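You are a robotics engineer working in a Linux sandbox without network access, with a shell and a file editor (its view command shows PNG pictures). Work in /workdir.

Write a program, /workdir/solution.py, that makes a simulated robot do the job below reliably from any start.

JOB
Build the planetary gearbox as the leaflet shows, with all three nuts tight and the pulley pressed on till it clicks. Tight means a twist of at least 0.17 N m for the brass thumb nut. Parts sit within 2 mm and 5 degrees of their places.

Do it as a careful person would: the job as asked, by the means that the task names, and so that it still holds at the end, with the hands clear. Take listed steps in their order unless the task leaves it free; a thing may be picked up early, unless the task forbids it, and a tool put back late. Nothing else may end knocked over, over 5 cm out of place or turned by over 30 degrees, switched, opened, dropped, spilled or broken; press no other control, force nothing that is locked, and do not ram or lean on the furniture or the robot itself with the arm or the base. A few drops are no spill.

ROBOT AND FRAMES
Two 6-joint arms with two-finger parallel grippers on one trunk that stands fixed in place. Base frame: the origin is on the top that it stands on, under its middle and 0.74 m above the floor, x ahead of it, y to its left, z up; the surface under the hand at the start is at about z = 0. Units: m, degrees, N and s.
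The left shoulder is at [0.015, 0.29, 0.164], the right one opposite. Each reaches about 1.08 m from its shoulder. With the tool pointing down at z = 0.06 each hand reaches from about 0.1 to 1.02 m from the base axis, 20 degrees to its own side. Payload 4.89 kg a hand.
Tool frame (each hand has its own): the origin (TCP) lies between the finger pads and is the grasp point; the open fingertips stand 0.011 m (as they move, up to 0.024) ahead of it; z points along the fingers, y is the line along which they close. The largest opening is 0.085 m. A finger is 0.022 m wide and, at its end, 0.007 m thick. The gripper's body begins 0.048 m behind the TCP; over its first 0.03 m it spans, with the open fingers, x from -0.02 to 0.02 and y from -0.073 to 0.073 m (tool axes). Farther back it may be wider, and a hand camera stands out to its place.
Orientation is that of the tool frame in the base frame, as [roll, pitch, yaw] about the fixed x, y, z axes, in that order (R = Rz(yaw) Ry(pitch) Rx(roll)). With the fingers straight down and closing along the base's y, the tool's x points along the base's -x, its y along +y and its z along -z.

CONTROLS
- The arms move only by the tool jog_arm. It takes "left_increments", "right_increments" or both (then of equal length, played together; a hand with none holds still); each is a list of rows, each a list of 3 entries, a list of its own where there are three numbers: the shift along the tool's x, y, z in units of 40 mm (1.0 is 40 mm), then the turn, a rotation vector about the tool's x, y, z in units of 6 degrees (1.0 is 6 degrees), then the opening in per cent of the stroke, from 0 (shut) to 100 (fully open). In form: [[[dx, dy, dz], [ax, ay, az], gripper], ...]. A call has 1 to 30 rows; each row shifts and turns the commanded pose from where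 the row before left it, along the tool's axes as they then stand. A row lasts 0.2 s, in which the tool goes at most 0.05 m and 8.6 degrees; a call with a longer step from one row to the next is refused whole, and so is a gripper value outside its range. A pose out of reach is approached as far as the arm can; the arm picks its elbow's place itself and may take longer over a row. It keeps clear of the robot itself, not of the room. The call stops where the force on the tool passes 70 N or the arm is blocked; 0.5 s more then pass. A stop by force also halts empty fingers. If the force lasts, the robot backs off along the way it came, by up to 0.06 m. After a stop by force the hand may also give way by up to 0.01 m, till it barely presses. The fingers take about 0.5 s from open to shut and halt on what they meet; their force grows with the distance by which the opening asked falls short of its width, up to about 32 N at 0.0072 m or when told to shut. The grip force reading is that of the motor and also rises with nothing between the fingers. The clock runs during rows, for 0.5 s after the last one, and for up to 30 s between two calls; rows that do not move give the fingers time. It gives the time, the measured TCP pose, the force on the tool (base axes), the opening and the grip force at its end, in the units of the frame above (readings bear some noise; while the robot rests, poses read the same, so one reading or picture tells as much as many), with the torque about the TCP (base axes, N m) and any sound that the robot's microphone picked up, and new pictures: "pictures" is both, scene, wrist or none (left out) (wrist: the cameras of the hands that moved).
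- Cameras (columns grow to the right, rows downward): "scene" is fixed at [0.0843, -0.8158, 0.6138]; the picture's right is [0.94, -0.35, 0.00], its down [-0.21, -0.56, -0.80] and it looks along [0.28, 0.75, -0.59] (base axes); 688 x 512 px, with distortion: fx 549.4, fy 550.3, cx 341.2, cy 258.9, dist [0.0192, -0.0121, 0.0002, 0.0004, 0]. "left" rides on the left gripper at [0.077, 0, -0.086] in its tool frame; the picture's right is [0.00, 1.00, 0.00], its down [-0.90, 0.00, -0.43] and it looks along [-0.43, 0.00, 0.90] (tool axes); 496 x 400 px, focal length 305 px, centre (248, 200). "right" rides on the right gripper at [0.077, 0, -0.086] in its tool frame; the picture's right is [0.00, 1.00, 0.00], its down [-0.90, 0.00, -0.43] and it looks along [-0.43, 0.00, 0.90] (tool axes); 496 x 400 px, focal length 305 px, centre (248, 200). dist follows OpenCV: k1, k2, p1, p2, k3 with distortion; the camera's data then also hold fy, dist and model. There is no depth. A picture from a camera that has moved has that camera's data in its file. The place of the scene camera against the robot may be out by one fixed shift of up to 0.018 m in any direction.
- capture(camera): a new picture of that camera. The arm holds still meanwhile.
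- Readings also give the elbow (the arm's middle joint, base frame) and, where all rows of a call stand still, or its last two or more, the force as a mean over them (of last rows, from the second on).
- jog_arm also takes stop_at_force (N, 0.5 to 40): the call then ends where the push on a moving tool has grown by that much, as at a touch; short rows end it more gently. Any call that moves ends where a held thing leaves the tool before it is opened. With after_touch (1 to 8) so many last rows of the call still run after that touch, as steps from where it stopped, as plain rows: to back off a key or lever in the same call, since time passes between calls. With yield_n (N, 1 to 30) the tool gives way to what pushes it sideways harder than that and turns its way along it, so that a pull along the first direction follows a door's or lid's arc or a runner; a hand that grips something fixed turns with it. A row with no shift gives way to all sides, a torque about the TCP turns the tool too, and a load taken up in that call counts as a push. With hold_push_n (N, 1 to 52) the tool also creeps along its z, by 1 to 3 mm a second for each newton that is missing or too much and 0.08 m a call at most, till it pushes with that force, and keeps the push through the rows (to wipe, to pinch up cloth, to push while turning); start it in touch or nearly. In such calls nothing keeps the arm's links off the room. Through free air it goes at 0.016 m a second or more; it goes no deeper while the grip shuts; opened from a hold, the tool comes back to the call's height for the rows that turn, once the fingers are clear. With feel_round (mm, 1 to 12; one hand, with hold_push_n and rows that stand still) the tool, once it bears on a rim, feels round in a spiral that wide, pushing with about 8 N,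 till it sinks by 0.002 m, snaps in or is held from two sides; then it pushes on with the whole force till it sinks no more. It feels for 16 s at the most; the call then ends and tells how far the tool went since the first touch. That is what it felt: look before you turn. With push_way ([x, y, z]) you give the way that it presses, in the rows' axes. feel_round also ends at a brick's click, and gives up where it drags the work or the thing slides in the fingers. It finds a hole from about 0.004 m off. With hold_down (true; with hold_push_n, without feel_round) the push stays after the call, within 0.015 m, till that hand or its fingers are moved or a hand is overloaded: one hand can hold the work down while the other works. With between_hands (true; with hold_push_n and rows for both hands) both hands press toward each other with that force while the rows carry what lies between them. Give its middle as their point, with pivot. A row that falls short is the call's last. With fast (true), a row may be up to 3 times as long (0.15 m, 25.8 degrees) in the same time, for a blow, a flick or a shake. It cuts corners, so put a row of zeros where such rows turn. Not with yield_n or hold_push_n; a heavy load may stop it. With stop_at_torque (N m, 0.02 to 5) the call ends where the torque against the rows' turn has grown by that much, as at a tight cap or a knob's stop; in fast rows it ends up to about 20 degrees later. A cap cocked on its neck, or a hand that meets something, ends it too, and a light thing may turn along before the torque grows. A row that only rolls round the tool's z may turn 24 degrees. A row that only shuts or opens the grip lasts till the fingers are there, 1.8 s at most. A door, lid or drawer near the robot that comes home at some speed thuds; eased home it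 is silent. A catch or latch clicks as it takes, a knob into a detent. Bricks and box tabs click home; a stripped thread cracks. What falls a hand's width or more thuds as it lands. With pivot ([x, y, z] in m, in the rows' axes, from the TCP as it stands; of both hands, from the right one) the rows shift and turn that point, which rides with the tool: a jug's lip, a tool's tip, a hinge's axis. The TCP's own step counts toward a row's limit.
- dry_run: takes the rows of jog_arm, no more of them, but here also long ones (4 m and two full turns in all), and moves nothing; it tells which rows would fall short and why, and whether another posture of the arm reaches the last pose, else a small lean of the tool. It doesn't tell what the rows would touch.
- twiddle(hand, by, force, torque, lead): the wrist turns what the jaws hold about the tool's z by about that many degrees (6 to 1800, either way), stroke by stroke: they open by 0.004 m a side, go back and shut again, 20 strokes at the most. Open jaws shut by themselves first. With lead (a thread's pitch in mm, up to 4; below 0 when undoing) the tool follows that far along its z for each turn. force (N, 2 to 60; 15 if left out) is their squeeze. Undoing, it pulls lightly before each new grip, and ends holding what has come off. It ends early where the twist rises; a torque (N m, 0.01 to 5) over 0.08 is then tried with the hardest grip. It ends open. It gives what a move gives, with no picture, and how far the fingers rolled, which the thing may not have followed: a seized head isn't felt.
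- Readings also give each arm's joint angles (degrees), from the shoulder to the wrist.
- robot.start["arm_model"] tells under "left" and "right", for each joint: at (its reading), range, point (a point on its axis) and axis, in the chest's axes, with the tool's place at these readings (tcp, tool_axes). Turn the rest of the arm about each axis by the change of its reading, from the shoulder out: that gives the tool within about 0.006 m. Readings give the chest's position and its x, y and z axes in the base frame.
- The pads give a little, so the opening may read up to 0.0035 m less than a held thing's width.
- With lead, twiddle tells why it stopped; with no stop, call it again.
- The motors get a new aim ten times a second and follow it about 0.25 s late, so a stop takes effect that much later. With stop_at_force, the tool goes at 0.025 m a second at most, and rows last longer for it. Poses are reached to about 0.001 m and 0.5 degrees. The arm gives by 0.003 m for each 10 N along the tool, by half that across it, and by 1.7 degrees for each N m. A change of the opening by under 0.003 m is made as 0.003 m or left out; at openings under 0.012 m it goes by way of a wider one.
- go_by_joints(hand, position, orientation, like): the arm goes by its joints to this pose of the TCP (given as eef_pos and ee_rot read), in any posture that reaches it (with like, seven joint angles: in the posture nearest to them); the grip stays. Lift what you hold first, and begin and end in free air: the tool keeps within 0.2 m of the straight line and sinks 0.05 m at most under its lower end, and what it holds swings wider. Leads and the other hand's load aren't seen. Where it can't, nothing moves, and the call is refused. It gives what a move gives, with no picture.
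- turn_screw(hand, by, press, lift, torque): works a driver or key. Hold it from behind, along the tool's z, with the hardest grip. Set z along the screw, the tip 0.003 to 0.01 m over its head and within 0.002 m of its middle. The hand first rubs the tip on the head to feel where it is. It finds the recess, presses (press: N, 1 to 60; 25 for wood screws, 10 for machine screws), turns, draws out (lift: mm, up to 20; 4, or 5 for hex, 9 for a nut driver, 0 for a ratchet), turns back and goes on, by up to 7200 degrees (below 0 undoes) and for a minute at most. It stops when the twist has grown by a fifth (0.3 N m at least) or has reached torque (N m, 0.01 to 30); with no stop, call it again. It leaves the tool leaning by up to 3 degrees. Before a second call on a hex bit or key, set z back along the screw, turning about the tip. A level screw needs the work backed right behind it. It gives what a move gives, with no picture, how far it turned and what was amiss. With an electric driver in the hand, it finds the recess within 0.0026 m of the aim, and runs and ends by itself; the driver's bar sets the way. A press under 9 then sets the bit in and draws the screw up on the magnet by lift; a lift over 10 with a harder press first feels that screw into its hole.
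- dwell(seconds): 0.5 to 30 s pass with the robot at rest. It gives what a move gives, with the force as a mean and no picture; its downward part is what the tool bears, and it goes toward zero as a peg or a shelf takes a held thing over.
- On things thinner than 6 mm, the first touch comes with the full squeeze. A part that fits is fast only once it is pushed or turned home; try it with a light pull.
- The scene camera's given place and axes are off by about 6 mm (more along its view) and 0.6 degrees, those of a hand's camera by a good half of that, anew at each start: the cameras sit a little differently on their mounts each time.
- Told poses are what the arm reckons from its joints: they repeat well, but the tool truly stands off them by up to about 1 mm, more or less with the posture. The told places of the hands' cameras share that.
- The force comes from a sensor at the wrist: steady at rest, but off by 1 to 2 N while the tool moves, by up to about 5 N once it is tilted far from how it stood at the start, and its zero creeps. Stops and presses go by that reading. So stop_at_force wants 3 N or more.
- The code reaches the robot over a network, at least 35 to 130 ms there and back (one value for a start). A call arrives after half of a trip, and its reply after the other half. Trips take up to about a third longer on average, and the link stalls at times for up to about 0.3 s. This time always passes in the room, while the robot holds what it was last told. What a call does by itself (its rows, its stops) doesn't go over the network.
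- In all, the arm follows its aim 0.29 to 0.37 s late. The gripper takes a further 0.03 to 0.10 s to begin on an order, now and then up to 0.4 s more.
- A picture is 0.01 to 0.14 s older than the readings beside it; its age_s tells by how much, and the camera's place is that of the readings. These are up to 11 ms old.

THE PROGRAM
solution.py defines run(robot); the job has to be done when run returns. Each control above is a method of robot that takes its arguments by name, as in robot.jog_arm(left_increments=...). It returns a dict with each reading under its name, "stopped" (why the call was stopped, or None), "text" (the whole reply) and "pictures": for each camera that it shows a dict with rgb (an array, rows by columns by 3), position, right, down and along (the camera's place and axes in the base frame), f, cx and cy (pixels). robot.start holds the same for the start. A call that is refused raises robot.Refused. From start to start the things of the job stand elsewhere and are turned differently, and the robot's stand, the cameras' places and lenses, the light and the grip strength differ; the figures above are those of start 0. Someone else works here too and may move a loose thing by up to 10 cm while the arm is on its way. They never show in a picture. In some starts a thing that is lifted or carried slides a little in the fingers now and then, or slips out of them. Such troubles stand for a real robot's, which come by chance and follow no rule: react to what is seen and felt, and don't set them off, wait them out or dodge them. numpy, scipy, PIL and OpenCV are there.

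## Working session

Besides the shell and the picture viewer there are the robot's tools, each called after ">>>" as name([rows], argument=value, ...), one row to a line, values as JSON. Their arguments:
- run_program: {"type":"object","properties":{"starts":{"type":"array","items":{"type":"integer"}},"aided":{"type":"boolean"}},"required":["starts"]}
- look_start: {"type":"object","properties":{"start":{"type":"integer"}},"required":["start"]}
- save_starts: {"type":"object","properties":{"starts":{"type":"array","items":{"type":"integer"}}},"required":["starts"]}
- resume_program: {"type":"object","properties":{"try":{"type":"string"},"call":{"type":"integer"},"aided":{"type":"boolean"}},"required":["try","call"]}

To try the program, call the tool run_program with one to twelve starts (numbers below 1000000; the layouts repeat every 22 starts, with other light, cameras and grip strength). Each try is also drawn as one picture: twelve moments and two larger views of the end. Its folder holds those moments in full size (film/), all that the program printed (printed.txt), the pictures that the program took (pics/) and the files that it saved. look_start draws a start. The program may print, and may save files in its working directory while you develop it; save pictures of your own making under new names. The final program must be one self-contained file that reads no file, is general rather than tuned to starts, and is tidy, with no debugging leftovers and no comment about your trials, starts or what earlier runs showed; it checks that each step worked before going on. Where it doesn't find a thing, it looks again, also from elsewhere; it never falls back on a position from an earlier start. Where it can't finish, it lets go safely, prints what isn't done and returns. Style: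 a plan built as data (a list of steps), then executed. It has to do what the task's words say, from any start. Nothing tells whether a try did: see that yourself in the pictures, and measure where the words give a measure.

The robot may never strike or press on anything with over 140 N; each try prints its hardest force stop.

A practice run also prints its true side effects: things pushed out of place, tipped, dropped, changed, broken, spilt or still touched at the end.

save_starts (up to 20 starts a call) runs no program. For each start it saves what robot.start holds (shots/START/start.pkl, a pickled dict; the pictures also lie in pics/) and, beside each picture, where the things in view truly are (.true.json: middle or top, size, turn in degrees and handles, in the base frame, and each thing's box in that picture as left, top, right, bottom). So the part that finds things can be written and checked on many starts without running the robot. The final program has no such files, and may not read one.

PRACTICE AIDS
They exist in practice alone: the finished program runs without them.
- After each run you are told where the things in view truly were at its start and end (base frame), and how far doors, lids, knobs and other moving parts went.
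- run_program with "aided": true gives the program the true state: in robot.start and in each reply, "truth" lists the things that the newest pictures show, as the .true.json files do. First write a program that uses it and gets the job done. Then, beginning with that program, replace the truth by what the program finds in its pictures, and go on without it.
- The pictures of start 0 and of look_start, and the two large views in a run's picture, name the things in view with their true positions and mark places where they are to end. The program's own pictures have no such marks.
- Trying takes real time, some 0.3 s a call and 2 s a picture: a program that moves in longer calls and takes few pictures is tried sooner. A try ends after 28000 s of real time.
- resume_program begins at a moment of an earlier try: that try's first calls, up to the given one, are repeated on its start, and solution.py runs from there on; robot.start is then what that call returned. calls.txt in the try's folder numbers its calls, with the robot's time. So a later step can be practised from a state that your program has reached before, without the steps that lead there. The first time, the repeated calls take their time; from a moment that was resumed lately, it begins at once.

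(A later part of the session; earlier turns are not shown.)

```bash
cd /workdir && cat src/p3_arm.py src/p4_grips.py
```

```text
# ---------------------------------------------------------------- the arms

STROKE = 85.3
WRIST = 242.0
HAND_BLOCKS = [(-28, 28, -42, 42, -98, -48), (-38, 38, -38, 38, -200, -98), (-54, 102, -20, 20, -120, -80),
               (-58, 58, -58, 58, -300, -185)]


class Trouble(Exception):
    """Something went wrong that another look or another try may mend."""


class Impasse(Exception):
    """The job cannot go on."""


def tool_down(x, y, z, yaw, pitch=0.0):
    return frame(x, y, z, yaw, pitch, 180)


def raised(pose, height):
    return nudged(pose, [0, 0, height])


def at_height(pose, z):
    return raised(pose, z - pose[2, 3])


def between(start, end, share):
    whole = inv(start) @ end
    return start @ nudged(np.eye(4), share * whole[:3, 3], share * turn_of(whole))


def lowest(tool, blocks):
    """The height of the lowest corner of boxes that ride on the tool."""
    return tool[2, 3] + (np.reshape(blocks, (-1, 3, 2)) * tool[2, :3, None]).min(2).sum(1).min()


class Arm:
    """One arm with its gripper and camera."""

    def __init__(self, robot, side, readings):
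        self.robot, self.side, self.readings = robot, side, readings
        self.base = np.array(robot.start["arm_model"][side]["point"][0][:2]) * 1000
        self.sign = np.sign(self.base[1])
        self.opening = min(self.gap, STROKE)
        self.clicked = False
        self.mount = frame(77, 0, -86, pitch=-25.5) @ frame(yaw=90)

    def read(self, name):
        return np.array(self.readings[f"{self.side}_{name}"], float)

    @property
    def tool(self):
        roll, pitch, yaw = self.read("ee_rot")
        return frame(*self.read("eef_pos") * 1000, yaw, pitch, roll)

    @property
    def gap(self):
        return float(self.read("grip_width")) * 1000

    def plane(self, out):
        """The heading of the arm's plane when its wrist stands at out from the base."""
        return heading(out) + self.sign * np.degrees(np.arcsin(127 / max(norm(out), 130)))

    def polar(self, pose):
        """The pose as (the wrist's distance and bearing from the base, height, wrist turn, lean out, lean across)."""
        out = apply(pose, [0, 0, -WRIST])[:2] - self.base
        local = frame(yaw=-self.plane(out))[:3, :3] @ pose[:3, :3] @ frame(roll=180)[:3, :3]
        lean_out, lean_across, turn = Rotation.from_matrix(local).as_euler("YXZ", degrees=True)
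        bearing = wrap(heading(out) + 60 * self.sign) - 60 * self.sign
        return np.array([norm(out), bearing, pose[2, 3], wrap(turn - 180), lean_out, lean_across])

    def pose_at(self, radius, bearing, z, turn, lean_out, lean_across):
        out = radius * unit(bearing)
        pose = frame(yaw=self.plane(out), pitch=lean_out) @ frame(roll=lean_across) @ tool_down(0, 0, 0, turn + 180)
        pose[:3, 3] = *(self.base + out + WRIST * pose[:2, 2]), z
        return pose

    def sweep(self, start, end, step=44.0):
        """Poses from start to end round the arm's base, without swinging out far or winding the wrist past its stop."""
        a, b = self.polar(start), self.polar(end)
        probe = [self.pose_at(*q) for q in np.linspace(a, b, 11)]
        moves = [inv(p) @ q for p, q in zip(probe, probe[1:])]
        count = int(10 * max(max(norm(m[:3, 3]) / step, norm(turn_of(m)) / 8) for m in moves)) + 1
        poses, farthest = [self.pose_at(*q) for q in np.linspace(a, b, count + 1)[1:]], max(start[0, 3], end[0, 3], 420)
        return [nudged(pose, min(farthest - pose[0, 3], 0) * X) for pose in poses]

    def ease(self, places):
        """How far the places lie inside the part of the table where this arm can work straight down."""
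        return np.minimum(322 - abs(norm(places[..., :2] - self.base, axis=-1) - 577), self.own_side(places))

    def own_side(self, places):
        """How far the places lie short of those at which the arm would come up against the stand."""
        return 0.75 * (np.clip(0.8 * (places[..., 0] - 50), 0, 190) + self.sign * places[..., 1])

    def suits(self, pose):
        """Whether this arm takes the pose with ease."""
        radius, _, _, turn, _, _ = self.polar(pose)
        return 255 < radius < 900 and abs(turn) < 150 and self.own_side(pose[:3, 3]) > 0

    def overlook(self, point, height=250.0):
        """A pose from which the camera has the point and its surroundings in view."""
        out = point[:2] - self.base
        out *= np.clip(norm(out), 270, 850) / norm(out)
        return tool_down(*self.base + out, height, self.plane(out) + 180)

    def clearance(self, tool, gap, points, load=None):
        """How far hand, wrist and load keep from the points and from the table, with the tool at this pose."""
        across = np.r_[unit(self.plane(apply(tool, [0, 0, -WRIST])[:2] - self.base) + 90), 0] @ tool[:3, :3]
        knuckle = -WRIST * Z - 100 * np.cross(Z, across) / norm(across[:2])
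        blocks = finger_blocks(gap) + HAND_BLOCKS
        blocks += [np.c_[c - 55, c + 55].ravel() for c in (knuckle, knuckle + 120 * self.sign * across)]
        if load is not None:
            blocks += [np.c_[load.skin.min(0), load.skin.max(0)].ravel()]
        low, high = np.array(blocks)[:, ::2], np.array(blocks)[:, 1::2]
        local = apply(inv(tool), points)
        local = local[((local > low.min(0) - 30) & (local < high.max(0) + 30)).all(1)][:, None]
        apart = norm(np.maximum(np.maximum(low - local, local - high), 0), axis=2).min(initial=30)
        return apart, lowest(tool, blocks)

    def room(self, tool, gap, points):
        """How far the hand keeps from the points at this pose; 0 if the pose is too low or does not suit the arm."""
        apart, above = self.clearance(tool, gap, points) if self.suits(tool) else (0, 0)
        return apart * (above > 0.3)

    def rows(self, poses, step, turn):
        """Rows for jog_arm that lead through the poses."""
        stations = [self.tool]
        for pose in poses:
            start = stations[-1]
            whole = inv(start) @ pose
            count = int(max(norm(whole[:3, 3]) / step, norm(turn_of(whole)) / turn)) + 1
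            stations += [between(start, pose, (k + 1) / count) for k in range(count)]
        moves = [inv(a) @ b for a, b in zip(stations, stations[1:])]
        return [[(m[:3, 3] / 40).tolist(), (turn_of(m) / 6).tolist(), self.opening / STROKE * 100] for m in moves]

    def call(self, control, **arguments):
        reply = getattr(self.robot, control)(**arguments)
        self.readings.update(reply)
        self.clicked |= "snap" in reply["text"] or "click" in reply["text"]
        return reply

    def jog(self, *poses, step=48.0, turn=8.4, rest=1, **options):
        """Moves through the poses and stands still for some rows; gives the robot's last reply."""
        rows = self.rows(poses, step, turn) + [[[0, 0, 0], [0, 0, 0], self.opening / STROKE * 100]] * rest
        while True:
            batch, rows = rows[:30], rows[30:]
            extras = {name: value for name, value in options.items() if name != "pictures" or not rows}
            reply = self.call("jog_arm", **{f"{self.side}_increments": batch}, **extras)
            if reply["stopped"] or not rows:
                return reply

    def move(self, *poses, **options):
        """Moves through free air; where the tool does not get to the end, it goes back the way it came and draws
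        back a little farther."""
        way = [self.tool, *poses]
        reply = self.jog(*poses, **options)
        if reply["stopped"]:
            raise Trouble(f"the {self.side} arm was stopped: {reply['stopped']}")
        left = [norm((self.tool - pose)[:3, 3]) + 1.5 * norm(turn_of(inv(self.tool) @ pose)) for pose in way]
        if left[-1] > 10:
            LOG("short", fmt(self.tool), fmt(way[-1]), self.read("joint angles"), [l for l in reply["text"].split("\n") if "row" in l])  #D
            self.jog(*way[np.argmin(left)::-1], way[0] @ frame(z=-20), step=30)
            raise Trouble(f"the {self.side} arm fell short")
        return reply

    def settle(self, pose):
        """Takes up what the joints' play has left over of the way to the pose."""
        for _ in range(2):
            if norm((self.tool - pose)[:2, 3]) > 0.4:
                self.move(pose)

    def reaches(self, pose):
        """Whether the arm can get to the pose from where it stands, and straight up from it, with some to spare."""
        tight = nudged(pose, [*4 * unit(heading(self.base - pose[:2, 3])), 0])
        way = self.sweep(self.tool, raised(pose, 100))[::-6][::-1] + [raised(tight, z) for z in (70, 45, 20, 0)]
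        try:
            reply = self.robot.dry_run(**{f"{self.side}_increments": self.rows(way, 400, 90)})
        except self.robot.Refused:
            return False
        return "every row is in reach" in reply["text"]

    def grip(self, opening):
        self.opening = float(np.clip(opening, 0, STROKE))
        self.jog()

    def look(self, *poses, **options):
        """Moves through the poses, comes to rest and takes a picture."""
        reply = self.move(*poses, rest=4 if poses else 1, pictures="wrist", **options)
        return View(reply["pictures"][self.side], self.tool, self.mount, self.gap)


# ---------------------------------------------------------------- ways to hold a part

@dataclass(frozen=True)
class Neck:
    """Where the pads can hold a part: it has this width from low to high, across each of the closings."""
    width: float
    low: float
    high: float
    offset: float = 0.0
    closings: tuple = tuple(range(0, 180, 15))

    def point(self, closing, z):
        return np.r_[self.offset * unit(closing), z]


NECKS = {
    "large bearing": [Neck(42, 0, 12)],
    "carrier": [Neck(10, 29, 42), Neck(20, 0, 20)],
    "pin": [Neck(8, 0, 30)],
    "ring gear": [Neck(23.2, 0, 14, 50.9, STUD_ANGLES)],
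    "planet gear": [Neck(18, 12, 22), Neck(32, 0, 12)],
    "sun gear": [Neck(12, 12, 46)],
    "cover": [Neck(42, 18, 28)],
    "thumb nut": [Neck(22, 5, 14)],
    "small bearing": [Neck(32, 0, 10)],
    "pulley": [Neck(34, 0, 16)],
}
WEIGHTS = {"ring gear": 3.0, "cover": 3.0}


@dataclass
class Hold:
    """A tool pose that holds a part. A relay only serves to set the part down again, in the pose 'landing'."""
    part: Thing
    tool: np.ndarray
    width: float
    cost: float
    landing: np.ndarray = None
    spare: float = 14.0
    arm: Arm = None


def ends_up(part):
    """The part, and the same part described the other way up if its two ends are alike."""
    flipped = part.at(part.pose @ frame(z=part.shape.height, roll=180))
    return [p for p in (part, flipped) if lean_of(p.pose) < 100] if part.kind in SAME_BOTH_ENDS else [part]


def on_table(shape, pose):
    """The pose moved so that the shape rests on the table with its middle over the origin."""
    turned = nudged(pose, -apply(pose, [0, 0, shape.height / 2]))
    return raised(turned, -apply(turned, shape.skin)[:, 2].min())


def fitting_holds(part, tip):
    """Holds along the part's axis, with the fingertips this far above its foot."""
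    neck = NECKS[part.kind][0]
    for end, closing, side in itertools.product(ends_up(part), neck.closings, (-90, 90)):
        if lean_of(end.pose) < 62:
            grip = tool_down(*neck.point(closing, tip + finger_reach(neck.width)), closing + side)
            yield Hold(end, end.pose @ grip, neck.width, 0.0)


def towing_holds(housing, way):
    """Holds on the stud that leads when the housing is drawn that way."""
    stud = max(apply(housing.pose, lifted(STUDS, 46)), key=lambda point: point @ way)
    for yaw, lean in itertools.product(range(0, 360, 30), range(-30, 31, 15)):
        yield Hold(housing, tool_down(*stud, yaw, lean) @ frame(z=8 - finger_reach(5.6)), 5.6, abs(lean) / 10)


def pad_place(part, neck, closing, axes, landing, near):
    """The tool pose with these axes that has most of the neck between the pads while the fingers keep off the
    points near it, and that length."""
    middle = neck.point(closing, (neck.low + neck.high) / 2)
    to_tool = axes.T @ part.pose[:3, :3]
    line = np.arange(neck.low, neck.high, 0.5)[:, None] * Z - middle[2] * Z
    line, skin = line @ to_tool.T, (part.shape.skin - middle) @ to_tool.T
    wider = skin[(abs(skin[:, 1]) > neck.width / 2 + 0.8) & (abs(skin[:, 1]) < neck.width / 2 + 13)]
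    near = (near - apply(part.pose, middle)) @ axes
    beside = abs(near[:, 1]) - neck.width / 2
    near = (near + np.outer(np.where(beside > 11.5, 5, -1), Z))[(beside > -1.5) & (beside < 18) & (near[:, 2] < 26)]
    tips = spread((20, 24), (X, Z), 1.0)

    def within(points, margin):
        return (abs(points[:, 0] - tips[:, :1]) < 11 + margin) & (points[:, 2] < tips[:, 2:] + margin)

    corners = np.array([(x, side * (neck.width / 2 + 4), 1.5) for x in (-12, 0, 12) for side in (-1, 1)])
    length = within(line, -0.5).sum(1) / 2 * ~within(np.vstack([wider, near]), 1.2).any(1)
    length *= ~part.shape.holds(middle + (tips[:, None] + corners) @ to_tool).any(1)
    for pose in (part.pose, landing):
        up = pose[2, :3] @ to_tool.T
        length *= apply(pose, middle)[2] + tips @ up - 11 * abs(up[0]) > 1.0
    best = np.argmax(np.minimum(length, 14) - 0.05 * norm(tips, axis=1))
    tool = np.eye(4)
    tool[:3, :3], tool[:3, 3] = axes, apply(part.pose, middle) + axes @ (tips[best] - finger_reach(neck.width) * Z)
    return tool, length[best]


def relay_holds(part, points):
    """Holds, most of them slanted, by which the part can be set down elsewhere and more nearly upright."""
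    near = points[norm(points - part.middle, axis=1) < part.shape.radius + 35]
    for end, neck in itertools.product(ends_up(part), NECKS[part.kind]):
        tilt, hand = lean_of(end.pose), finger_blocks(neck.width + 12) + HAND_BLOCKS
        level = heading(np.cross(Z, end.pose[:3, 2]) @ end.pose[:3, :3])
        lying = 20 < tilt < 160
        for closing, side in itertools.product([level] if lying else neck.closings, (-1, 1)):
            across = end.pose[:3, :3] @ np.r_[unit(closing), 0]
            hinge = across if tilt > 20 else end.pose[:3, :3] @ np.r_[unit(level), 0]
            for goal in {0, *map(abs, end.shape.falls)}:
                if not -10 < tilt - goal < 110:
                    continue
                turn = Rotation.from_rotvec(np.radians(goal - tilt) * hinge).as_matrix()
                landing = on_table(end.shape, nudged(end.pose, turn=(goal - tilt) * hinge))
                for lean in range(-60, 61, 5) if lying else (-60, -45, -35, -25, 0, 25, 35, 45, 60):
                    axes = nudged(tool_down(0, 0, 0, heading(across) + 90 * side), turn=lean * across)[:3, :3]
                    lean_after = np.degrees(np.arccos(np.clip(-(turn @ axes)[2, 2], -1, 1)))
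                    if lean_after > 61:
                        continue
                    tool, length = pad_place(end, neck, closing, axes, landing, near)
                    tools = tool, landing @ inv(end.pose) @ tool
                    if length >= 3 and min(lowest(pose, hand) for pose in tools) > 0.3:
                        cost = 20 + goal / 3 + (lean ** 2 + lean_after ** 2) / 600 - min(length, 8)
                        yield Hold(end, tool, neck.width, cost, landing)


def righting_holds(part):
    """The few best holds by which a part that has fallen over can be turned more nearly upright."""
    holds = [hold for hold in relay_holds(part, NO_POINTS) if lean_of(hold.landing) < lean_of(hold.part.pose) - 20]
    return sorted(holds, key=lambda hold: hold.cost)[:4]
```

```bash
cd /workdir && cat src/p5_table.py
```

```text
# ---------------------------------------------------------------- the work on the table

CRUISE = 125.0
LOOSE_KINDS = ("housing", *NECKS, "shaft rest")
SPOTS = spread((160, 360), step=20) + [310, 0, 0]
FLANGED = ("housing", "ring gear", "cover")

# Rounds of (x, distance to the side, height, yaw, pitch) from which each hand looks the table over.
SURVEYS = (((470, 230, 300, 180, 0), (310, 230, 300, 180, 0), (170, 170, 300, 180, 0), (180, 150, 270, 180, -25)),
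           ((520, 400, 300, 150, 0), (330, 400, 240, 100, 0), (440, 110, 290, 180, 0), (300, 110, 230, 200, 0),
            (170, 130, 230, 130, -15)))

# Where to look for a missing part, in this order: all over the table, or under one of the wide parts.
HIDING_PLACES = ("table", "carrier", "table", "cover", "ring gear", "table")


def merit(thing):
    return (thing.score + 0.1 * (lean_of(thing.pose) < 5)) * (1 + 0.4 * thing.detail)


class Table:
    """What lies where, and the two arms that look at it and move it."""

    def __init__(self, robot):
        readings = dict(robot.start)
        self.arms = [Arm(robot, side, readings) for side in ("left", "right")]
        self.arm = self.arms[1]
        self.fixed = [Thing("stand", np.eye(4))]
        self.loose, self.built = [], []
        self.load, self.width, self.landing = None, 0.0, None
        self.wall = self.kept_free = NO_POINTS
        self.surveys = itertools.cycle(SURVEYS[::-1])

    # ---- moving about

    def obstacles(self, without=None):
        things = self.fixed + self.loose + self.built
        bounds = [self.wall, self.kept_free] if self.load else [self.wall]
        return np.vstack(bounds + [thing.skin for thing in things if thing is not without])

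    def lifted_clear(self, pose, points, margin):
        """The pose raised till the hand and its load keep the margin from everything."""
        gap = self.arm.gap if self.load else STROKE
        while min(self.arm.clearance(pose, gap, points, self.load)) < margin and pose[2, 3] < 420:
            pose = raised(pose, 8)
        return pose

    def route(self, goal):
        """Poses to the goal over whatever is in the way; a load is carried low and slowly."""
        arm, points = self.arm, self.obstacles()
        step, margin, slope = (20, 15, 1.2) if self.load else (40, 24, 0.7)
        way = [arm.tool] + arm.sweep(arm.tool, goal, step)
        if self.load:
            way[1:-1] = [at_height(pose, min(way[0][2, 3], goal[2, 3])) for pose in way[1:-1]]
        else:
            way = [at_height(pose, max(pose[2, 3], CRUISE)) for pose in way]
        heights = np.array([self.lifted_clear(pose, points, margin)[2, 3] for pose in way])
        run = np.cumsum([0, *(norm((a - b)[:2, 3]) for a, b in zip(way, way[1:]))])
        heights = (heights - slope * abs(run - run[:, None])).max(1)
        return [at_height(pose, z) for pose, z in zip(way, heights)] + [goal]

    def travel(self, goal, look=False):
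        go = self.arm.look if look else self.arm.move
        with self.watching_load():
            return go(*self.route(goal), step=32 if self.load else 49)

    def look_from(self, pose):
        if not self.load:
            self.arm.opening = STROKE
        return self.travel(self.lifted_clear(pose, self.obstacles(), 15), look=True)

    def park(self):
        spot = tool_down(450, self.arm.sign * 600, 300, 180 + self.arm.sign * 40)
        if norm((self.arm.tool - spot)[:3, 3]) > 20:
            self.travel(spot)

    def use(self, arm):
        if arm is not self.arm:
            self.park()
            self.arm = arm

    # ---- looking

    def take_in(self, view, kinds=LOOSE_KINDS):
        """Brings the list of loose things up to date with a view; gives those found in it."""
        self.loose = [thing for thing in self.loose if not is_gone(thing, view)]
        cut_off = [thing for thing in self.loose if 0 < view.share_shown(thing) < 0.9]
        found = detect(view, kinds, self.fixed + self.built + cut_off)
        for new in found:
            rivals = [old for old in self.loose if old.excludes(new)]
            if all(merit(new) > merit(old) for old in rivals):
                self.loose = [old for old in self.loose if old not in rivals] + [new]
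        LOG("found", [(t.kind, fmt(t.pose), round(t.score, 2)) for t in found])  #D
        return found

    def survey_views(self, stations):
        views = []
        for arm in sorted(self.arms, key=lambda a: a is not self.arm):
            self.use(arm)
            views += [(arm, self.look_from(tool_down(x, arm.sign * y, z, arm.sign * yaw, pitch)))
                      for x, y, z, yaw, pitch in stations]
        return views

    def take_in_all(self, views, kinds=LOOSE_KINDS):
        """Takes in a survey; what it shows overrules what was known before."""
        self.loose = [replace(t, score=t.score / 2, detail=0) if t.kind in kinds else t for t in self.loose]
        for view in views:
            self.take_in(view, kinds)
        self.loose = [thing for thing in self.loose if not any(is_gone(thing, view) for view in views)]

    def survey(self, kinds=LOOSE_KINDS):
        """Looks the table over again, from other stations than the last time."""
        self.take_in_all([view for _, view in self.survey_views(next(self.surveys))], kinds)

    def look_around(self):
        """The first look: finds the leaflet and the parts, and the true places of the two hand cameras."""
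        for arm in self.arms:
            arm.move(at_height(arm.tool, max(300, arm.tool[2, 3])))
        self.use(self.arms[0])
        taken = self.survey_views(SURVEYS[0])
        self.fixed[1:] = find_leaflet([view for _, view in taken])
        self.take_in_all([view for _, view in taken], FLANGED)
        for arm in self.arms[::-1]:
            self.use(arm)
            self.calibrate()
        views = [View(view.picture, view.tool, arm.mount, view.gap) for arm, view in taken]
        self.fixed[1:] = find_leaflet(views)
        self.wall = spread((700, 250), (Y, Z), 30) + [self.fixed[-1].skin[:, 0].max() + 10, 0, 250]
        self.loose = []
        self.take_in_all(views)

    def views_round(self, part):
        """Poses from which the camera sees the part from all sides; near the arm's base they lean away from it."""
        arm = self.arm
        out = part.middle[:2] - arm.base
        for lean in (0, 12, 24, 36):
            top = nudged(frame(*part.middle), turn=lean * np.r_[unit(heading(out) + 90), 0])
            poses = [top @ tool_down(0, 0, z, arm.plane(out) + 180 + turn) @ frame(back)
                     for turn, back, z in ((-100, 0, 85), (-30, -20, 170), (30, -45, 75), (100, 0, 85))]
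            if all(map(arm.suits, poses)):
                return poses
        return []

    def calibrate(self):
        """Finds the camera's place on the hand, by looking at one large part from all sides."""
        arm = self.arm
        for _ in range(4):
            parts = [t for t in self.loose if t.kind in FLANGED and t.score > 0.45 and self.views_round(t)]
            if parts:
                part = max(parts, key=lambda thing: (thing.kind == "housing", thing.score))
                mount = find_mount(part, [self.look_from(pose) for pose in self.views_round(part)])
                if mount is not None:
                    arm.mount = mount
                    return
                self.loose.remove(part)
            self.survey(FLANGED)
            self.use(arm)
        raise Trouble(f"the {arm.side} hand's camera could not be calibrated")

    def lying(self, kind):
        return [thing for thing in self.loose if thing.kind == kind]

    def candidate(self, kind):
        """The likeliest loose part of this kind; it is searched for if none is known."""
        for place in HIDING_PLACES:
            if self.lying(kind):
                break
            if place == "table":
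                self.survey()
            elif self.lying(place):
                self.look_under(self.candidate(place))
        if not self.lying(kind):
            raise Impasse(f"no {kind} is to be seen")
        return max(self.lying(kind), key=lambda thing: min(thing.score, 0.45) + 0.15 * (lean_of(thing.pose) < 5)
                   + 0.05 * (self.arm.sign * thing.middle[1] > 0))

    def look_under(self, part):
        """Lifts the part well clear of its place, sets it down elsewhere and looks at where it stood."""
        self.kept_free = np.vstack([lifted(disc(r, part.middle[:2]), 20) for r in (10, part.shape.radius)])
        self.take(part, 0, [])
        self.look_near(part.middle)

    def inspect(self, hold):
        """Measures the part from close by, from the side from which it is to be taken."""
        part, arm = hold.part, self.arm
        station = nudged(hold.tool, part.middle - hold.tool[:3, 3]) @ frame(-25, 0, -85 - part.shape.radius / 2)
        view = self.look_from(station)
        self.loose = [t for t in self.loose if t.kind != part.kind or norm(t.middle - part.middle) > 5]
        found = [thing for thing in self.take_in(view) if thing.kind == part.kind]
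        found += [thing for thing in [refined(part, view)] if thing.score > 0.55]
        near = [thing for thing in found if norm(thing.middle - part.middle) < 30]
        if not near:
            self.look_near(part.middle)
            raise Trouble(f"the {part.kind} is not where it was")
        nearest = max(near, key=lambda thing: thing.score)
        self.loose = [thing for thing in self.loose if norm(thing.middle - nearest.middle) > 8] + [nearest]
        return nearest

    def look_near(self, point):
        """Takes in the surroundings of a point from higher up."""
        self.take_in(self.look_from(self.arm.overlook(point)))

    # ---- taking and setting down

    def best_hold(self, part, *choices):
        """The best hold of the first of the choices, as (holds, arms), that has one; its arm is then in use."""
        points = self.obstacles(part)
        for holds, arms in choices:
            rated = []
            for hold, arm in itertools.product(holds if arms else (), arms):
                for spare in (14, 7):
                    apart = arm.room(hold.tool, hold.width + spare, points)
                    if apart > 1.2:
                        cost = (hold.cost - min(apart, 10) - spare / 4 + abs(arm.polar(hold.tool)[3]) / 40
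                                + 3 * (arm is not self.arm) - arm.sign * part.middle[1] / 100)
                        rated.append(replace(hold, cost=cost, spare=spare, arm=arm))
                        break
            for hold in sorted(rated, key=lambda h: h.cost)[:50]:
                self.use(hold.arm)
                if hold.arm.reaches(hold.tool):
                    return hold
        raise Trouble(f"the {part.kind} cannot be gripped where it lies")

    def choose_hold(self, part, tip, fitters, arms):
        """The best way for one of the arms to take the part: so that a fitter can fit it, else as a relay."""
        return self.best_hold(part, (fitting_holds(part, tip), [arm for arm in arms if arm in fitters]),
                              (relay_holds(part, self.obstacles(part)), arms))

    def pick(self, part, hold):
        arm = self.arm
        back = finger_reach(hold.width) - apply(inv(hold.tool), part.skin)[:, 2].min() + 10
        arm.opening = hold.width + hold.spare
        arm.move(*self.route(hold.tool @ frame(z=-back - 15)), hold.tool @ frame(z=-back), step=40)
        blocked = arm.jog(hold.tool, step=4.5, stop_at_force=5)["stopped"]
        if not blocked:
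            arm.grip(0)
        LOG("grip", round(arm.gap, 1), arm.read("grasp_force"), "err", fmt(inv(hold.tool) @ arm.tool), blocked)  #D
        self.loose.remove(part)
        if blocked or not -3.5 < arm.gap - hold.width < 2:
            self.let_go(hold.width + hold.spare, back + 10)
            self.look_near(part.middle)
            raise Trouble(f"the fingers did not get hold of the {part.kind}")
        arm.clicked = False
        held = inv(arm.tool) @ hold.part.pose
        self.load, self.width = hold.part.at(nudged(held, (inv(hold.tool) @ hold.part.pose - held)[1, 3] * Y)), arm.gap
        self.landing = on_table(part.shape, np.eye(4)) if hold.landing is None else hold.landing

    @contextmanager
    def watching_load(self):
        """If the part has left the fingers in the enclosed moves, looks where it has fallen and raises Trouble."""
        try:
            yield
        finally:
            if self.load and self.arm.gap < self.width - 3.5:
                lost = self.load.at(self.arm.tool @ self.load.pose)
                LOG("SLIP", lost.kind, fmt(lost.pose), "gearbox", self.built and (lost.middle - self.built[0].middle).round(), said(self.arm))  #D
                self.let_go(self.width + 7, 60)
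                self.look_near(lost.middle)
                LOG("  lies", truth_of(self.arm, lost))  #D
                raise Trouble(f"the {lost.kind} slipped out of the fingers")

    def let_go(self, opening, retreat):
        self.arm.grip(opening)
        self.load = None
        self.arm.move(self.arm.tool @ frame(z=-retreat), step=20)

    def lay_down(self, height):
        """Lowers the load till it bears or the tool is down at this height, and lets go of it."""
        arm, load = self.arm, self.load
        with self.watching_load():
            arm.jog(at_height(arm.tool, height), step=1.8, stop_at_force=3 + WEIGHTS.get(load.kind, 0))
        self.let_go(self.width + 12, finger_reach(self.width) - load.skin[:, 2].min() + 10)

    def set_down(self, fitters):
        """Sets the load down on a free spot from which one of the fitters can take it."""
        arm, load, points = self.arm, self.load, self.obstacles()
        away = norm((SPOTS - (arm.tool @ load.pose)[:3, 3])[:, :2], axis=1)
        room = cKDTree(points[:, :2]).query(SPOTS[:, :2])[0] - load.shape.radius
        ease = np.minimum(np.max([a.ease(SPOTS) for a in fitters], axis=0), arm.own_side(SPOTS))
        costs = away - 8 * np.minimum(room, 40) + 1e3 * (room < 12) + 1e3 * (ease < 20) + 300 * (away < 35)
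        next_holds, rated = righting_holds(load.at(self.landing)), []
        for k, yaw in itertools.product(np.argsort(costs)[:24], range(0, 360, 30)):
            spot = frame(*SPOTS[k], yaw)
            tool = spot @ self.landing @ inv(load.pose)
            apart = arm.room(tool, self.width + 12, points)
            if apart > 6:
                stuck = all(a.room(spot @ h.tool, h.width + 14, points) < 6 for a in self.arms for h in next_holds)
                twist = abs(arm.polar(tool)[3] - arm.polar(arm.tool)[3])
                rated.append((costs[k] + twist - 5 * apart + 500 * stuck, spot @ self.landing, tool))
        for _, pose, tool in sorted(rated, key=lambda r: r[0])[:20]:
            if arm.reaches(tool):
                self.travel(raised(tool, 16))
                self.lay_down(tool[2, 3] - 4)
                LOG("set down", load.kind, fmt(pose))  #D
                self.loose.append(Thing(load.kind, pose, score=1.0))
                self.kept_free = NO_POINTS
                return
        raise Trouble(f"there is no free spot for the {load.kind}")

    def take(self, part, tip, fitters):
        """Has a close look at a part and takes it; tells whether it is now held so that it can be fitted."""
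        part = self.inspect(self.choose_hold(part, tip, fitters, self.arms))
        return self.seize(part, self.choose_hold(part, tip, fitters, [self.arm]), fitters)

    def seize(self, part, hold, fitters):
        """Picks the part up, and sets it down again if the hold is a relay; tells whether it is still held."""
        LOG("hold", self.arm.side, fmt(hold.tool), hold.width, hold.spare, "relay" if hold.landing is not None else "direct", "part", fmt(part.pose))  #D
        self.pick(part, hold)
        if hold.landing is not None:
            self.set_down(fitters or self.arms)
        return hold.landing is None

    def lane_for(self, part, goals):
        """Points along the straight way by which the part can slide to one of the goals with the fewest other
        parts in its way, and those parts."""
        here, rated = part.middle[:2], []
        keep_off = {thing: np.minimum(norm(thing.skin[:, :2] - here, axis=1) - 1, part.shape.radius + 12)
                    for thing in self.fixed + self.loose if thing is not part}
        for goal in goals:
            lane = np.linspace(part.pose[:3, 3], goal, 20)
            tree = cKDTree(lane[:, :2])
            met = [thing for thing, least in keep_off.items() if (tree.query(thing.skin[:, :2])[0] < least).any()]
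            if all(thing.kind in NECKS for thing in met):
                rated.append((norm(goal[:2] - here) + 150 * len(met), lane, met))
        if not rated:
            raise Trouble(f"there is no way to a free spot for the {part.kind}")
        return min(rated, key=lambda r: r[0])[1:]

    def tow(self, housing, goals):
        """Draws the housing, which is too heavy to carry, to one of the goals, or takes one part out of its way."""
        lane, met = self.lane_for(housing, goals)
        LOG("lane", lane[[0, -1]].round().tolist(), [(t.kind, t.middle.round().tolist()) for t in met])  #D
        if met:
            self.kept_free = np.vstack([lifted(disc(housing.shape.radius + 5, point[:2]), 0) for point in lane])
            self.take(met[0], 0, [])
            return
        way = (lane[-1] - lane[0]) / norm(lane[-1] - lane[0])
        housing = self.inspect(self.best_hold(housing, (towing_holds(housing, way), self.arms)))
        self.pick(housing, self.best_hold(housing, (towing_holds(housing, way), [self.arm])))
        arm, pads = self.arm, [0, 0, finger_reach(self.width) - 8]
        self.load, self.kept_free = None, NO_POINTS
        arm.jog(nudged(arm.tool, (lane[-1] + STUD_CIRCLE * way - apply(arm.tool, pads)) * [1, 1, 0]), step=8)
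        housing = housing.at(frame(*(apply(arm.tool, pads) - STUD_CIRCLE * way)[:2], 0, yaw_of(housing.pose)))
        self.loose.append(housing)
        self.let_go(self.width + 14, 60)
        self.loose[-1] = relocate(housing, self.look_from(arm.overlook(housing.middle)), 40)
        LOG("towed", fmt(housing.pose), fmt(self.loose[-1].pose), self.loose[-1].score)  #D
```

```bash
cd /workdir && cat src/p6_build.py; cat dev/hook.py dev/util.py; cat mk.sh
```

```text
# ---------------------------------------------------------------- the plan

@dataclass(frozen=True)
class Step:
    """One thing to do with one part. Heights are above the housing's foot: seat is that of the part's foot when it
    is home, entry that at which it can first meet the gearbox. The fingertips hold the part tip above its foot.
    The remedies are tried in turn where it catches on its way in."""
    action: str
    kind: str
    tip: float = 0.0
    seat: float = 0.0
    entry: float = 0.0
    place: tuple = (0.0, 0.0)
    rides_on: str = "housing"
    remedies: tuple = ("rub", "hard rub", "feel")

    def __str__(self):
        return f"{self.action} the {self.kind}"


PLAN = [
    Step("explore", "table"),
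    Step("stand", "housing"),
    Step("seat", "large bearing", tip=6.8, seat=8, entry=14, remedies=("rub", "feel", "hard rub")),
    Step("seat", "carrier", tip=30.5, seat=1, entry=20),
    *[Step("seat", "pin", tip=14, seat=24, entry=30, place=hole, rides_on="carrier") for hole in PIN_HOLES],
    Step("seat", "ring gear", tip=3, seat=30, entry=69),
    *[Step("seat", "planet gear", tip=14.5, seat=30, entry=54, place=pin, rides_on="carrier") for pin in PIN_HOLES],
    Step("seat", "sun gear", tip=27, seat=30, entry=43),
    Step("seat", "cover", tip=19.5, seat=44, entry=89),
    *[Step("screw", "thumb nut", tip=5.5, seat=62, entry=69, place=stud) for stud in STUDS],
    Step("seat", "small bearing", tip=6, seat=66, entry=89),
    Step("seat", "pulley", tip=2, seat=78, entry=89),
    Step("press", "pulley"),
]
ATTEMPTS = 12
HOME_WITHIN = 1.5
RUBS = {"rub": (0.7, 6), "hard rub": (1.4, 10), "last push": (0.5, 12)}
NUT_TORQUES = (0.24, 0.2)
PRESS_FORCES = (20, 32, 45)
RECORD_TWISTS, FURTHER_TWISTS = (-65, 65), (0, 140)


@dataclass
class Record:
    """Views of the gearbox as it was after the last step, the arm that took them, and the housing's pose then."""
    arm: Arm
    views: list
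    pose: np.ndarray


class Gearbox(Table):
    """Carries out the steps of the plan."""

    def __init__(self, robot):
        super().__init__(robot)
        self.record, self.disturbed = None, False

    def part(self, kind):
        return next(thing for thing in self.built if thing.kind == kind)

    def all_of(self, *kinds):
        return [thing for thing in self.built if thing.kind in kinds]

    def top(self):
        return max(thing.skin[:, 2].max() for thing in self.built)

    def shift(self, things, moved):
        """Moves things of the gearbox as a fit has moved the first of them."""
        motion = moved.pose @ inv(things[0].pose)
        for thing in things:
            thing.pose = motion @ thing.pose

    def measure(self, view):
        """Brings the gearbox's place, and the turn of its carrier, up to date; tells whether it was found."""
        held = [self.load.at(view.tool @ self.load.pose)] if self.load else []
        top = self.all_of(*FLANGED)[-1]
        others = held + [thing for thing in self.built if thing is not top]
        moved, = fit([search(top, view, spread((5, 5), step=1), (-2, 0, 2), others)], [view], others=others)
        score = edge_score(moved, view, others)
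        LOG("gearbox by", top.kind, fmt(inv(top.pose) @ moved.pose), round(score, 2))  #D
        if score < 0.4:
            return False
        self.shift([top] + others[len(held):], moved)
        if self.all_of("carrier") and not self.all_of("cover"):
            self.measure_rotor(view, held)
        return True

    def measure_rotor(self, view, held):
        """Brings the turn of the carrier, and that of each planet gear on it, up to date."""
        rotor, marks = self.all_of("carrier", "pin", "planet gear"), self.all_of("carrier", "pin")
        others = held + [thing for thing in self.built if thing not in rotor]

        def turned(angle):
            motion = rotor[0].pose @ frame(yaw=angle) @ inv(rotor[0].pose)
            return [thing.at(motion @ thing.pose) for thing in marks]

        best = max(range(-30, 31, 2), key=lambda a: sum(edge_score(t, view, others) for t in turned(a)) - abs(a) / 300)
        self.shift(rotor, fit(turned(best), [view], (0.5, 0.5, 0, 0, 0, 3), others + self.all_of("planet gear"))[0])
        LOG("carrier", fmt(inv(self.built[0].pose) @ rotor[0].pose))  #D
        for planet in self.all_of("planet gear"):
            around = held + [thing for thing in self.built if thing is not planet]
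            planet.pose = search(planet, view, spread((1, 1)), np.arange(-12, 12, 1.5), around).pose

    def seat_of(self, step):
        """The pose in which the part is home; gears are turned so that their teeth mesh."""
        housing = self.built[0].pose
        place = apply(self.part(step.rides_on).pose, [*step.place, 0])[:2]
        yaw = yaw_of(housing)
        if step.kind == "planet gear":
            bearing = heading(place - housing[:2, 3])
            yaw = bearing - (bearing - yaw_of(self.part("ring gear").pose) - 90) * RING_TEETH / PLANET_TEETH
        if step.kind == "sun gear":
            phases = []
            for planet in self.all_of("planet gear"):
                bearing = heading((planet.pose - housing)[:2, 3])
                facing = yaw_of(planet.pose) - bearing - 180
                phases.append(SUN_TEETH * bearing + 180 - facing * PLANET_TEETH)
            LOG("sun phases", wrap(np.array(phases)).round())  #D
            yaw = heading(unit(np.array(phases)).sum(0)) / SUN_TEETH
        return frame(*place, step.seat, yaw)

    def fitting_pose(self, step):
        """Of the turns at which the part is the same, the seat that leaves the hand most room."""
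        arm, seat, points, rated = self.arm, self.seat_of(step), self.obstacles(), []
        for turn in np.arange(0, 360, self.load.shape.period or 10):
            turned = seat @ frame(yaw=turn)
            tool = turned @ inv(self.load.pose)
            if arm.suits(tool):
                apart, twist = arm.clearance(tool, self.width + 7, points)[0], arm.polar(tool)[3]
                rated.append((min(apart, 6) - abs(twist) / 100 - abs(twist - arm.polar(arm.tool)[3]) / 50, turned))
        if not rated:
            raise Trouble(f"the {step.kind} cannot be fitted the way it is held")
        return max(rated, key=lambda r: r[0])[1]

    def fitters(self, step):
        """The arms that can work at the step's seat."""
        return [arm for arm in self.arms if arm.ease(self.seat_of(step)[:3, 3]) > 5]

    def line_up(self, step):
        """Takes a look from beside the gearbox and brings the part over its seat. Gives the tool's pose for the
        part at home, or None if the part has to be taken anew."""
        arm, radius, top = self.arm, self.load.shape.radius, self.top() + 16
        tool = at_height(self.fitting_pose(step), top) @ inv(self.load.pose)
        over = tool_down(*self.built[0].middle[:2], tool[2, 3], yaw_of(tool))
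        bearings = (0,) if radius > 30 else range(-75, 76, 25)
        stations = filter(arm.suits, (over @ frame(*-min(60 + radius, 82) * unit(bearing)) for bearing in bearings))
        view = self.look_from(min(stations, key=lambda station: norm((station - arm.tool)[:2, 3]), default=over))
        held, firm = in_fingers(self.load.at(view.tool @ self.load.pose), view)
        self.load = held.at(inv(view.tool) @ held.pose)
        if not firm:
            return None
        if not self.measure(view):
            self.find_gearbox()
            self.travel(at_height(self.fitting_pose(step), top) @ inv(self.load.pose))
        home = self.fitting_pose(step) @ inv(self.load.pose)
        above = raised(home, step.entry - step.seat + 5)
        with self.watching_load():
            arm.move(*arm.sweep(arm.tool, at_height(home, arm.tool[2, 3]), 26), raised(above, 6), above, step=27)
            arm.settle(above)
        return home

    def find_gearbox(self):
        """Looks for the gearbox from higher up, after it was not where it had been."""
        top = self.all_of(*FLANGED)[-1]
        view = self.look_from(self.arm.overlook(top.middle))
        found = relocate(top, view, 110)
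        if found.score > 0.35:
            self.shift([top] + [thing for thing in self.built if thing is not top], found)
        if not self.measure(view):
            raise Trouble("the gearbox is not to be seen")

    def lower(self, home):
        """Lowers the part till it bears; gives how far the tool then stands above home."""
        arm = self.arm
        with self.watching_load():
            arm.jog(at_height(arm.tool, home[2, 3] - 2.5), step=1.6, rest=2, stop_at_force=5)
        LOG("lowered", fmt(inv(home) @ arm.tool), arm.read("wrist_force"))  #D
        return arm.tool[2, 3] - home[2, 3]

    def rub(self, radius, push):
        """Leads the part round a small circle under a light push, and rocks it about its axis."""
        arm, period = self.arm, self.load.shape.period
        axis, rock = arm.tool @ self.load.pose, min(180 / period, period / 3) if period else 0
        circle = [nudged(axis, [*radius * unit(a), 0], rock * unit(a)[1] * Z) for a in range(0, 450, 45)]
        with self.watching_load():
            arm.jog(*[pose @ inv(self.load.pose) for pose in (*circle, axis)], rest=2, hold_push_n=push)
        LOG("rubbed", radius, fmt(inv(axis) @ arm.tool @ self.load.pose), arm.read("wrist_force"))  #D

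    def work_in(self, step, home):
        """Lowers the part to its home, and feels for the way in where it catches; tells whether it got there."""
        fruitless, left = 0, self.lower(home)
        while left > HOME_WITHIN and fruitless < len(step.remedies):
            if step.remedies[fruitless] in RUBS:
                self.rub(*RUBS[step.remedies[fruitless]])
            else:
                self.arm.jog(rest=3, hold_push_n=10, feel_round=3)
                LOG("felt", fmt(inv(home) @ self.arm.tool), said(self.arm))  #D
            before, left = left, self.lower(home)
            fruitless = 0 if before - left > HOME_WITHIN else fruitless + 1
        return left <= HOME_WITHIN

    def push_home(self, step, home):
        """Works the part in, with a last firm push if it stops just short."""
        if not self.work_in(step, home):
            return False
        if self.arm.tool[2, 3] - home[2, 3] > HOME_WITHIN / 2:
            self.rub(*RUBS["last push"])
            self.lower(home)
        return True

    def run_down(self, step, home):
        """Runs the nut down its stud and tightens it; if it binds on the way, takes it off again."""
        arm, torque = self.arm, NUT_TORQUES[0]
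        if not self.work_in(step, raised(home, step.entry - step.seat - 1.2)):
            return False
        for _ in range(7):
            stopped = self.twiddle(1800, lead=1.0, torque=torque)["stopped"]
            LOG("twiddled", fmt(inv(home) @ arm.tool), said(arm), arm.read("wrist_torque"))  #D
            if stopped and arm.tool[2, 3] - home[2, 3] > 2:
                break
            if stopped and "torque asked for" in stopped:
                return True
            torque = NUT_TORQUES[1] if stopped else torque
            arm.move(at_height(arm.tool, max(home[2, 3], arm.tool[2, 3])))
        for _ in range(4):
            self.twiddle(-1800, lead=-1.0)
            LOG("undone", fmt(inv(home) @ arm.tool), said(arm))  #D
            if arm.gap < self.width + 2:
                break
        arm.grip(0)
        return False

    def twiddle(self, degrees, **options):
        with self.watching_load():
            reply = self.arm.call("twiddle", hand=self.arm.side, by=degrees, force=15, **options)
        self.arm.opening = self.arm.gap
        return reply

    def look_at_gearbox(self, twist):
        """A view of the gearbox from above, with the wrist so turned."""
        view = self.look_from(self.arm.overlook(self.built[0].middle, self.top() + 72) @ frame(yaw=twist) @ frame(-25))
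        self.measure(view)
        return view

    def put_on_record(self):
        """Takes and keeps two views of the gearbox, by which to find what falls on it later."""
        twists = sorted(RECORD_TWISTS, key=lambda twist: abs(twist + self.arm.polar(self.arm.tool)[3]))
        views = [self.look_at_gearbox(twist) for twist in twists]
        return Record(self.arm, views, self.built[0].pose)

    def confirm(self, placed):
        """Looks whether the part sits in its seat; if so, it stays a part of the gearbox."""
        others = list(self.built)
        self.built.append(placed)
        record = self.put_on_record()
        for view in itertools.chain(record.views, map(self.look_at_gearbox, FURTHER_TWISTS)):
            seen, = fit([placed], [view], (1, 1, 0.2, 0.5, 0.5, 5 * bool(placed.shape.period)), others)
            LOG("placed", fmt(inv(placed.pose) @ seen.pose), round(edge_score(seen, view, others), 2), truth_of(self.arm, placed))  #D
            if edge_score(seen, view, others) > 0.42 and norm((seen.middle - placed.middle)[:2]) < 2.2:
                self.record, self.disturbed = record, False
                return True
        self.built.pop()
        return False

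    def stray(self, kind):
        """The part of this kind that an earlier attempt has left on or against the gearbox, or None."""
        self.use(self.record.arm)
        views = [self.look_from(view.tool) for view in self.record.views]
        self.measure(views[-1])
        motion = self.record.pose @ inv(self.built[0].pose)
        changed = [changes(view, before, motion) for view, before in zip(views, self.record.views)]
        views += [self.look_at_gearbox(twist) for twist in FURTHER_TWISTS]
        DUMP(self, kind, views, motion)  #D
        part = find_stray(kind, views, changed, self.built)
        LOG("  truly", part and truth_of(self.arm, part))  #D
        self.loose = [t for t in self.loose if not (self.built[0].covers(t.middle) or part and part.excludes(t))]
        self.loose += [part] if part else []
        return part

    def home_below(self, step):
        """The tool's pose for the part at home, if the part already stands straight in line with its seat."""
        held, seat = self.arm.tool @ self.load.pose, self.seat_of(step)
        if lean_of(held) < 3 and norm((held - seat)[:2, 3]) < 1.5 and held[2, 3] < step.entry + 1:
            return raised(self.arm.tool, (seat - held)[2, 3])
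        return None

    def fit_part(self, step, insert):
        """Takes the step's part, inserts it and checks that it is home."""
        fitters, stray = self.fitters(step), self.stray(step.kind) if self.disturbed else None
        self.disturbed = True
        if not (self.seize(stray, self.choose_hold(stray, step.tip, fitters, self.arms), fitters) if stray
                else self.take(self.candidate(step.kind), step.tip, fitters)):
            return False
        for _ in range(2):
            home = self.home_below(step)
            home = self.line_up(step) if home is None else home
            if home is None:
                break
            placed = self.load.at(home @ self.load.pose)
            if insert(step, home):
                self.let_go(max(self.width + 7, self.arm.opening), placed.shape.height - step.tip + 10)
                return self.confirm(placed)
            with self.watching_load():
                self.arm.move(at_height(self.arm.tool, home[2, 3] + step.entry - step.seat + 10), step=4)
        return False

    # ---- the actions of the plan: each makes one attempt, and tells whether the step is done

    def explore(self, step):
        self.look_around()
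        return True

    def stand(self, step):
        """Has the housing stand where a hand can reach all of its seats."""
        def margin(places):
            return np.minimum(np.max([arm.ease(places) for arm in self.arms], axis=0) - 60, places[..., 0] - 160)

        housing = self.candidate(step.kind)
        if margin(housing.middle) < 0:
            self.tow(housing, SPOTS[margin(SPOTS) > 15])
            return False
        self.loose.remove(housing)
        self.built.append(housing)
        self.use(max(self.arms, key=lambda arm: min(arm.ease(housing.middle), 60) + (arm is self.arm)))
        self.record = self.put_on_record()
        return True

    def seat(self, step):
        return self.fit_part(step, self.push_home)

    def screw(self, step):
        return self.fit_part(step, self.run_down)

    def press(self, step):
        """Presses the part on with the shut fingertips, harder each time, till it has clicked."""
        arm, part = self.arm, self.part(step.kind)
        touch = tool_down(*part.middle[:2], part.skin[:, 2].max() + finger_reach(0), yaw_of(arm.tool))
        arm.grip(0)
        arm.move(at_height(touch, arm.tool[2, 3]), raised(touch, 8))
        arm.jog(raised(touch, -4), step=1.6, rest=2, stop_at_force=5)
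        LOG("touched", fmt(inv(touch) @ arm.tool), arm.read("wrist_force"), arm.clicked)  #D
        for force in PRESS_FORCES:
            arm.jog(rest=10, hold_push_n=force)
            LOG("pressed", force, fmt(inv(touch) @ arm.tool), arm.read("wrist_force"), arm.clicked)  #D
            if arm.clicked:
                break
        arm.jog(raised(touch, 60), step=20)
        return arm.clicked

    def put_aside(self):
        """Sets down what the hand holds."""
        if self.load:
            self.set_down([self.arm])

    def carry_out(self, step):
        """Makes attempts at a step till it is done."""
        attempt = getattr(self, step.action)
        for _ in range(ATTEMPTS):
            try:
                self.put_aside()
                if attempt(step):
                    return
            except (Trouble, self.arm.robot.Refused) as error:
                print(f"While trying to {step}: {error}.")
        raise Impasse(f"no attempt to {step} worked")

    def withdraw(self):
        """Sets down what is held, right below if need be, and takes the hand away."""
        for action in (self.put_aside, lambda: self.load and self.lay_down(10), self.park):
            try:
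                action()
            except (Trouble, self.arm.robot.Refused) as error:
                print(f"While withdrawing: {error}.")


def run(robot):
    gearbox, remaining = Gearbox(robot), list(PLAN)
    gearbox, remaining = HOOK(gearbox, remaining)  #D
    try:
        while remaining:
            SAVE(gearbox, remaining)  #D
            gearbox.carry_out(remaining[0])
            remaining.pop(0)
        print("The gearbox is built.")
    except Impasse as error:
        print(f"Stopped: {error}. Not done: {', '.join(map(str, remaining))}.")
    finally:
        gearbox.withdraw()

import pickle,sys,time,traceback
RESUME=None; STOP=99; SKIP=()
_G={}; _T0=time.time()
def LOG(*a):
    print('[%d %.0fs %.0fr]'%(_G['robot'].n,_G['rd'].get('time_s',0),time.time()-_T0),*a,file=_G['log'])
def said(arm): return [l[:150] for l in arm.readings['text'].split('\n') if not l.startswith(('left','right','time','chest','pictures'))]
def truth_of(arm,t):
    c=[q for q in arm.readings.get('truth',[]) if NAMES.get(q['name'],q['name'])==t.kind]
    if c: q=min(c,key=lambda q:norm(np.array(q['centre'][:2])*1000-t.middle[:2])); return q['centre'],q['foot_top_z'],q['yaw'],q['tilt']
def HOOK(g,rem):
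    _G.update(robot=g.arm.robot,rd=g.arm.readings,views=[])
    if RESUME:
        S=pickle.load(open(RESUME,'rb')); g.arm.robot.n=S['n']; rem=rem[S['k']:]
        for k in('fixed','loose','built'): setattr(g,k,[Thing(*t) for t in S[k]])
        for a in g.arms: a.mount,a.opening=S[a.side]
        g.arm=g.arms[S['arm']]; g.wall=S.get('wall',g.wall)
        if S.get('record'): r=S['record']; g.record=Record(g.arms[r[0]],[View(dict(rgb=q[2],f=305.,cx=248.,cy=200.),*q[3:6]) for q in r[1]],r[2])
        elif g.built: g.record=g.put_on_record()
    return g,[s for s in rem if PLAN.index(s) not in SKIP]
def SAVE(g,rem):
    k=PLAN.index(rem[0]); LOG('=====',k,rem[0].kind)
    pickle.dump(dict(n=_G['robot'].n,k=k,wall=g.wall,record=g.record and (g.arms.index(g.record.arm),[vrec(v) for v in g.record.views],g.record.pose),arm=g.arms.index(g.arm),**{a.side:(a.mount,a.opening) for a in g.arms},**{n:[(t.kind,t.pose,t.score,t.detail) for t in getattr(g,n)] for n in('fixed','loose','built')}),open('state%d.pkl'%k,'wb'))
    if k>=STOP: raise Impasse('dev stop')
_look=Arm.look
def look(self,*p,**o):
    v=_look(self,*p,**o); _G['views'].append((_G['robot'].n,self.side,v.rgb,v.tool,v.mount,v.gap,self.readings.get('truth'))); return v
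Arm.look=look
_call=Arm.call
def call(self,c,**k):
    r=_call(self,c,**k); x=[l for l in said(self) if 'changed by as much' not in l and 'head pan' not in l and c!='twiddle']
    if x: LOG('   said',x)
    return r
Arm.call=call
_run=run
def run(robot):
    _G['log']=open('log.txt','w',buffering=1); r=Counting(robot)
    if RESUME: r.start=dict(r.start,arm_model=pickle.load(open('/workdir/shots/0/start.pkl','rb'))['arm_model'])
    global print
    import builtins
    def print(*a,**k):
        if 'file' not in k: LOG('PRINT',*a)
        builtins.print(*a,**k)
    try: _run(r)
    except Exception: traceback.print_exc(file=_G['log']); raise
    finally: pickle.dump(_G['views'],open('views.pkl','wb'))
def QUICK():
    PLAN[13:16]=[replace(s,action='seat',seat=67.8,entry=70) for s in PLAN[13:16]]
DROPS=None
def vrec(v): return (0,'',v.rgb,v.tool,v.mount,v.gap,None)
def DUMP(g,kind,views,motion):
    n=_G['robot'].n
    pickle.dump(dict(kind=kind,views=[vrec(v) for v in views],before=[vrec(v) for v in g.record.views],motion=motion,truth=g.arm.readings.get('truth'),wall=g.wall,**{k:[(t.kind,t.pose,t.score,t.detail) for t in getattr(g,k)] for k in('fixed','loose','built')}),open('stray%d.pkl'%n,'wb'))
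_line_up=Gearbox.line_up; _move=Arm.move
def line_up(g,step):
    k=PLAN.index(step); rng=_G.setdefault('rng',np.random.default_rng(int(abs(g.built[0].pose[0,3])*1e4)))
    if DROPS and k not in _G.setdefault('dropped',set()):
        _G['dropped'].add(k)
        if rng.random()<DROPS.get(k,0): _G['drop']=(rng.uniform(.2,.9),g.width)
    try: return _line_up(g,step)
    finally: _G.pop('drop',None)
def move(a,*poses,**o):
    if 'drop' in _G and o.get('step')==27:
        share,w=_G.pop('drop'); rows=a.rows(poses,27,8.4); L=np.cumsum([norm(r[0]) for r in rows]); k=int(np.searchsorted(L,share*L[-1]))
        rows=rows[:k+1]+[[[0,0,0],[0,0,0],0]]*2
        for r in rows[k:]: r[2]=(w+6)/STROKE*100
        a.call('jog_arm',**{a.side+'_increments':rows[-30:]}); LOG('DROPPED',round(share,2))
        a.opening=w+6; _move(a,raised(a.tool,50)); a.grip(0); return
    return _move(a,*poses,**o)
Gearbox.line_up=line_up; Arm.move=move
import pickle,sys
NAMES={'gearbox housing':'housing','planet carrier':'carrier','planet pin':'pin','gearbox cover':'cover','brass thumb nut':'thumb nut','belt pulley':'pulley'}
def truths(tr):
    out=[]
    for t in tr:
        k=NAMES.get(t['name'],t['name']); p=frame(t['centre'][0]*1000,t['centre'][1]*1000,t['foot_top_z'][0]*1000,t['yaw'])
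        if k in('housing','ring gear','cover'): p=p@frame(0,-5.7)
        if k=='carrier': p=p@frame(0,6.7)
        out.append((k,p))
    return out
def fmt(p):
    r,pi,y=Rotation.from_matrix(p[:3,:3]).as_euler('xyz',degrees=True)
    return '(%.2f %.2f %.2f | r%.1f p%.1f y%.1f)'%(*p[:3,3],wrap(r,180),pi,y)
class Counting:
    def __init__(s,r): s.r=r; s.start=r.start; s.Refused=r.Refused; s.n=0; s.log=[]
    def __getattr__(s,k):
        def f(**kw):
            s.n+=1; return getattr(s.r,k)(**kw)
        return f
# sh mk.sh dev "<extra line>"  |  sh mk.sh final
cd /workdir; cat src/p[1-9]_*.py | grep -v '#D$' | sed 's/#F //' > core.py
if [ "$1" = final ]; then cp core.py solution.py; else (cat src/p[1-9]_*.py dev/util.py dev/hook.py; echo "$2") > solution.py; fi
```

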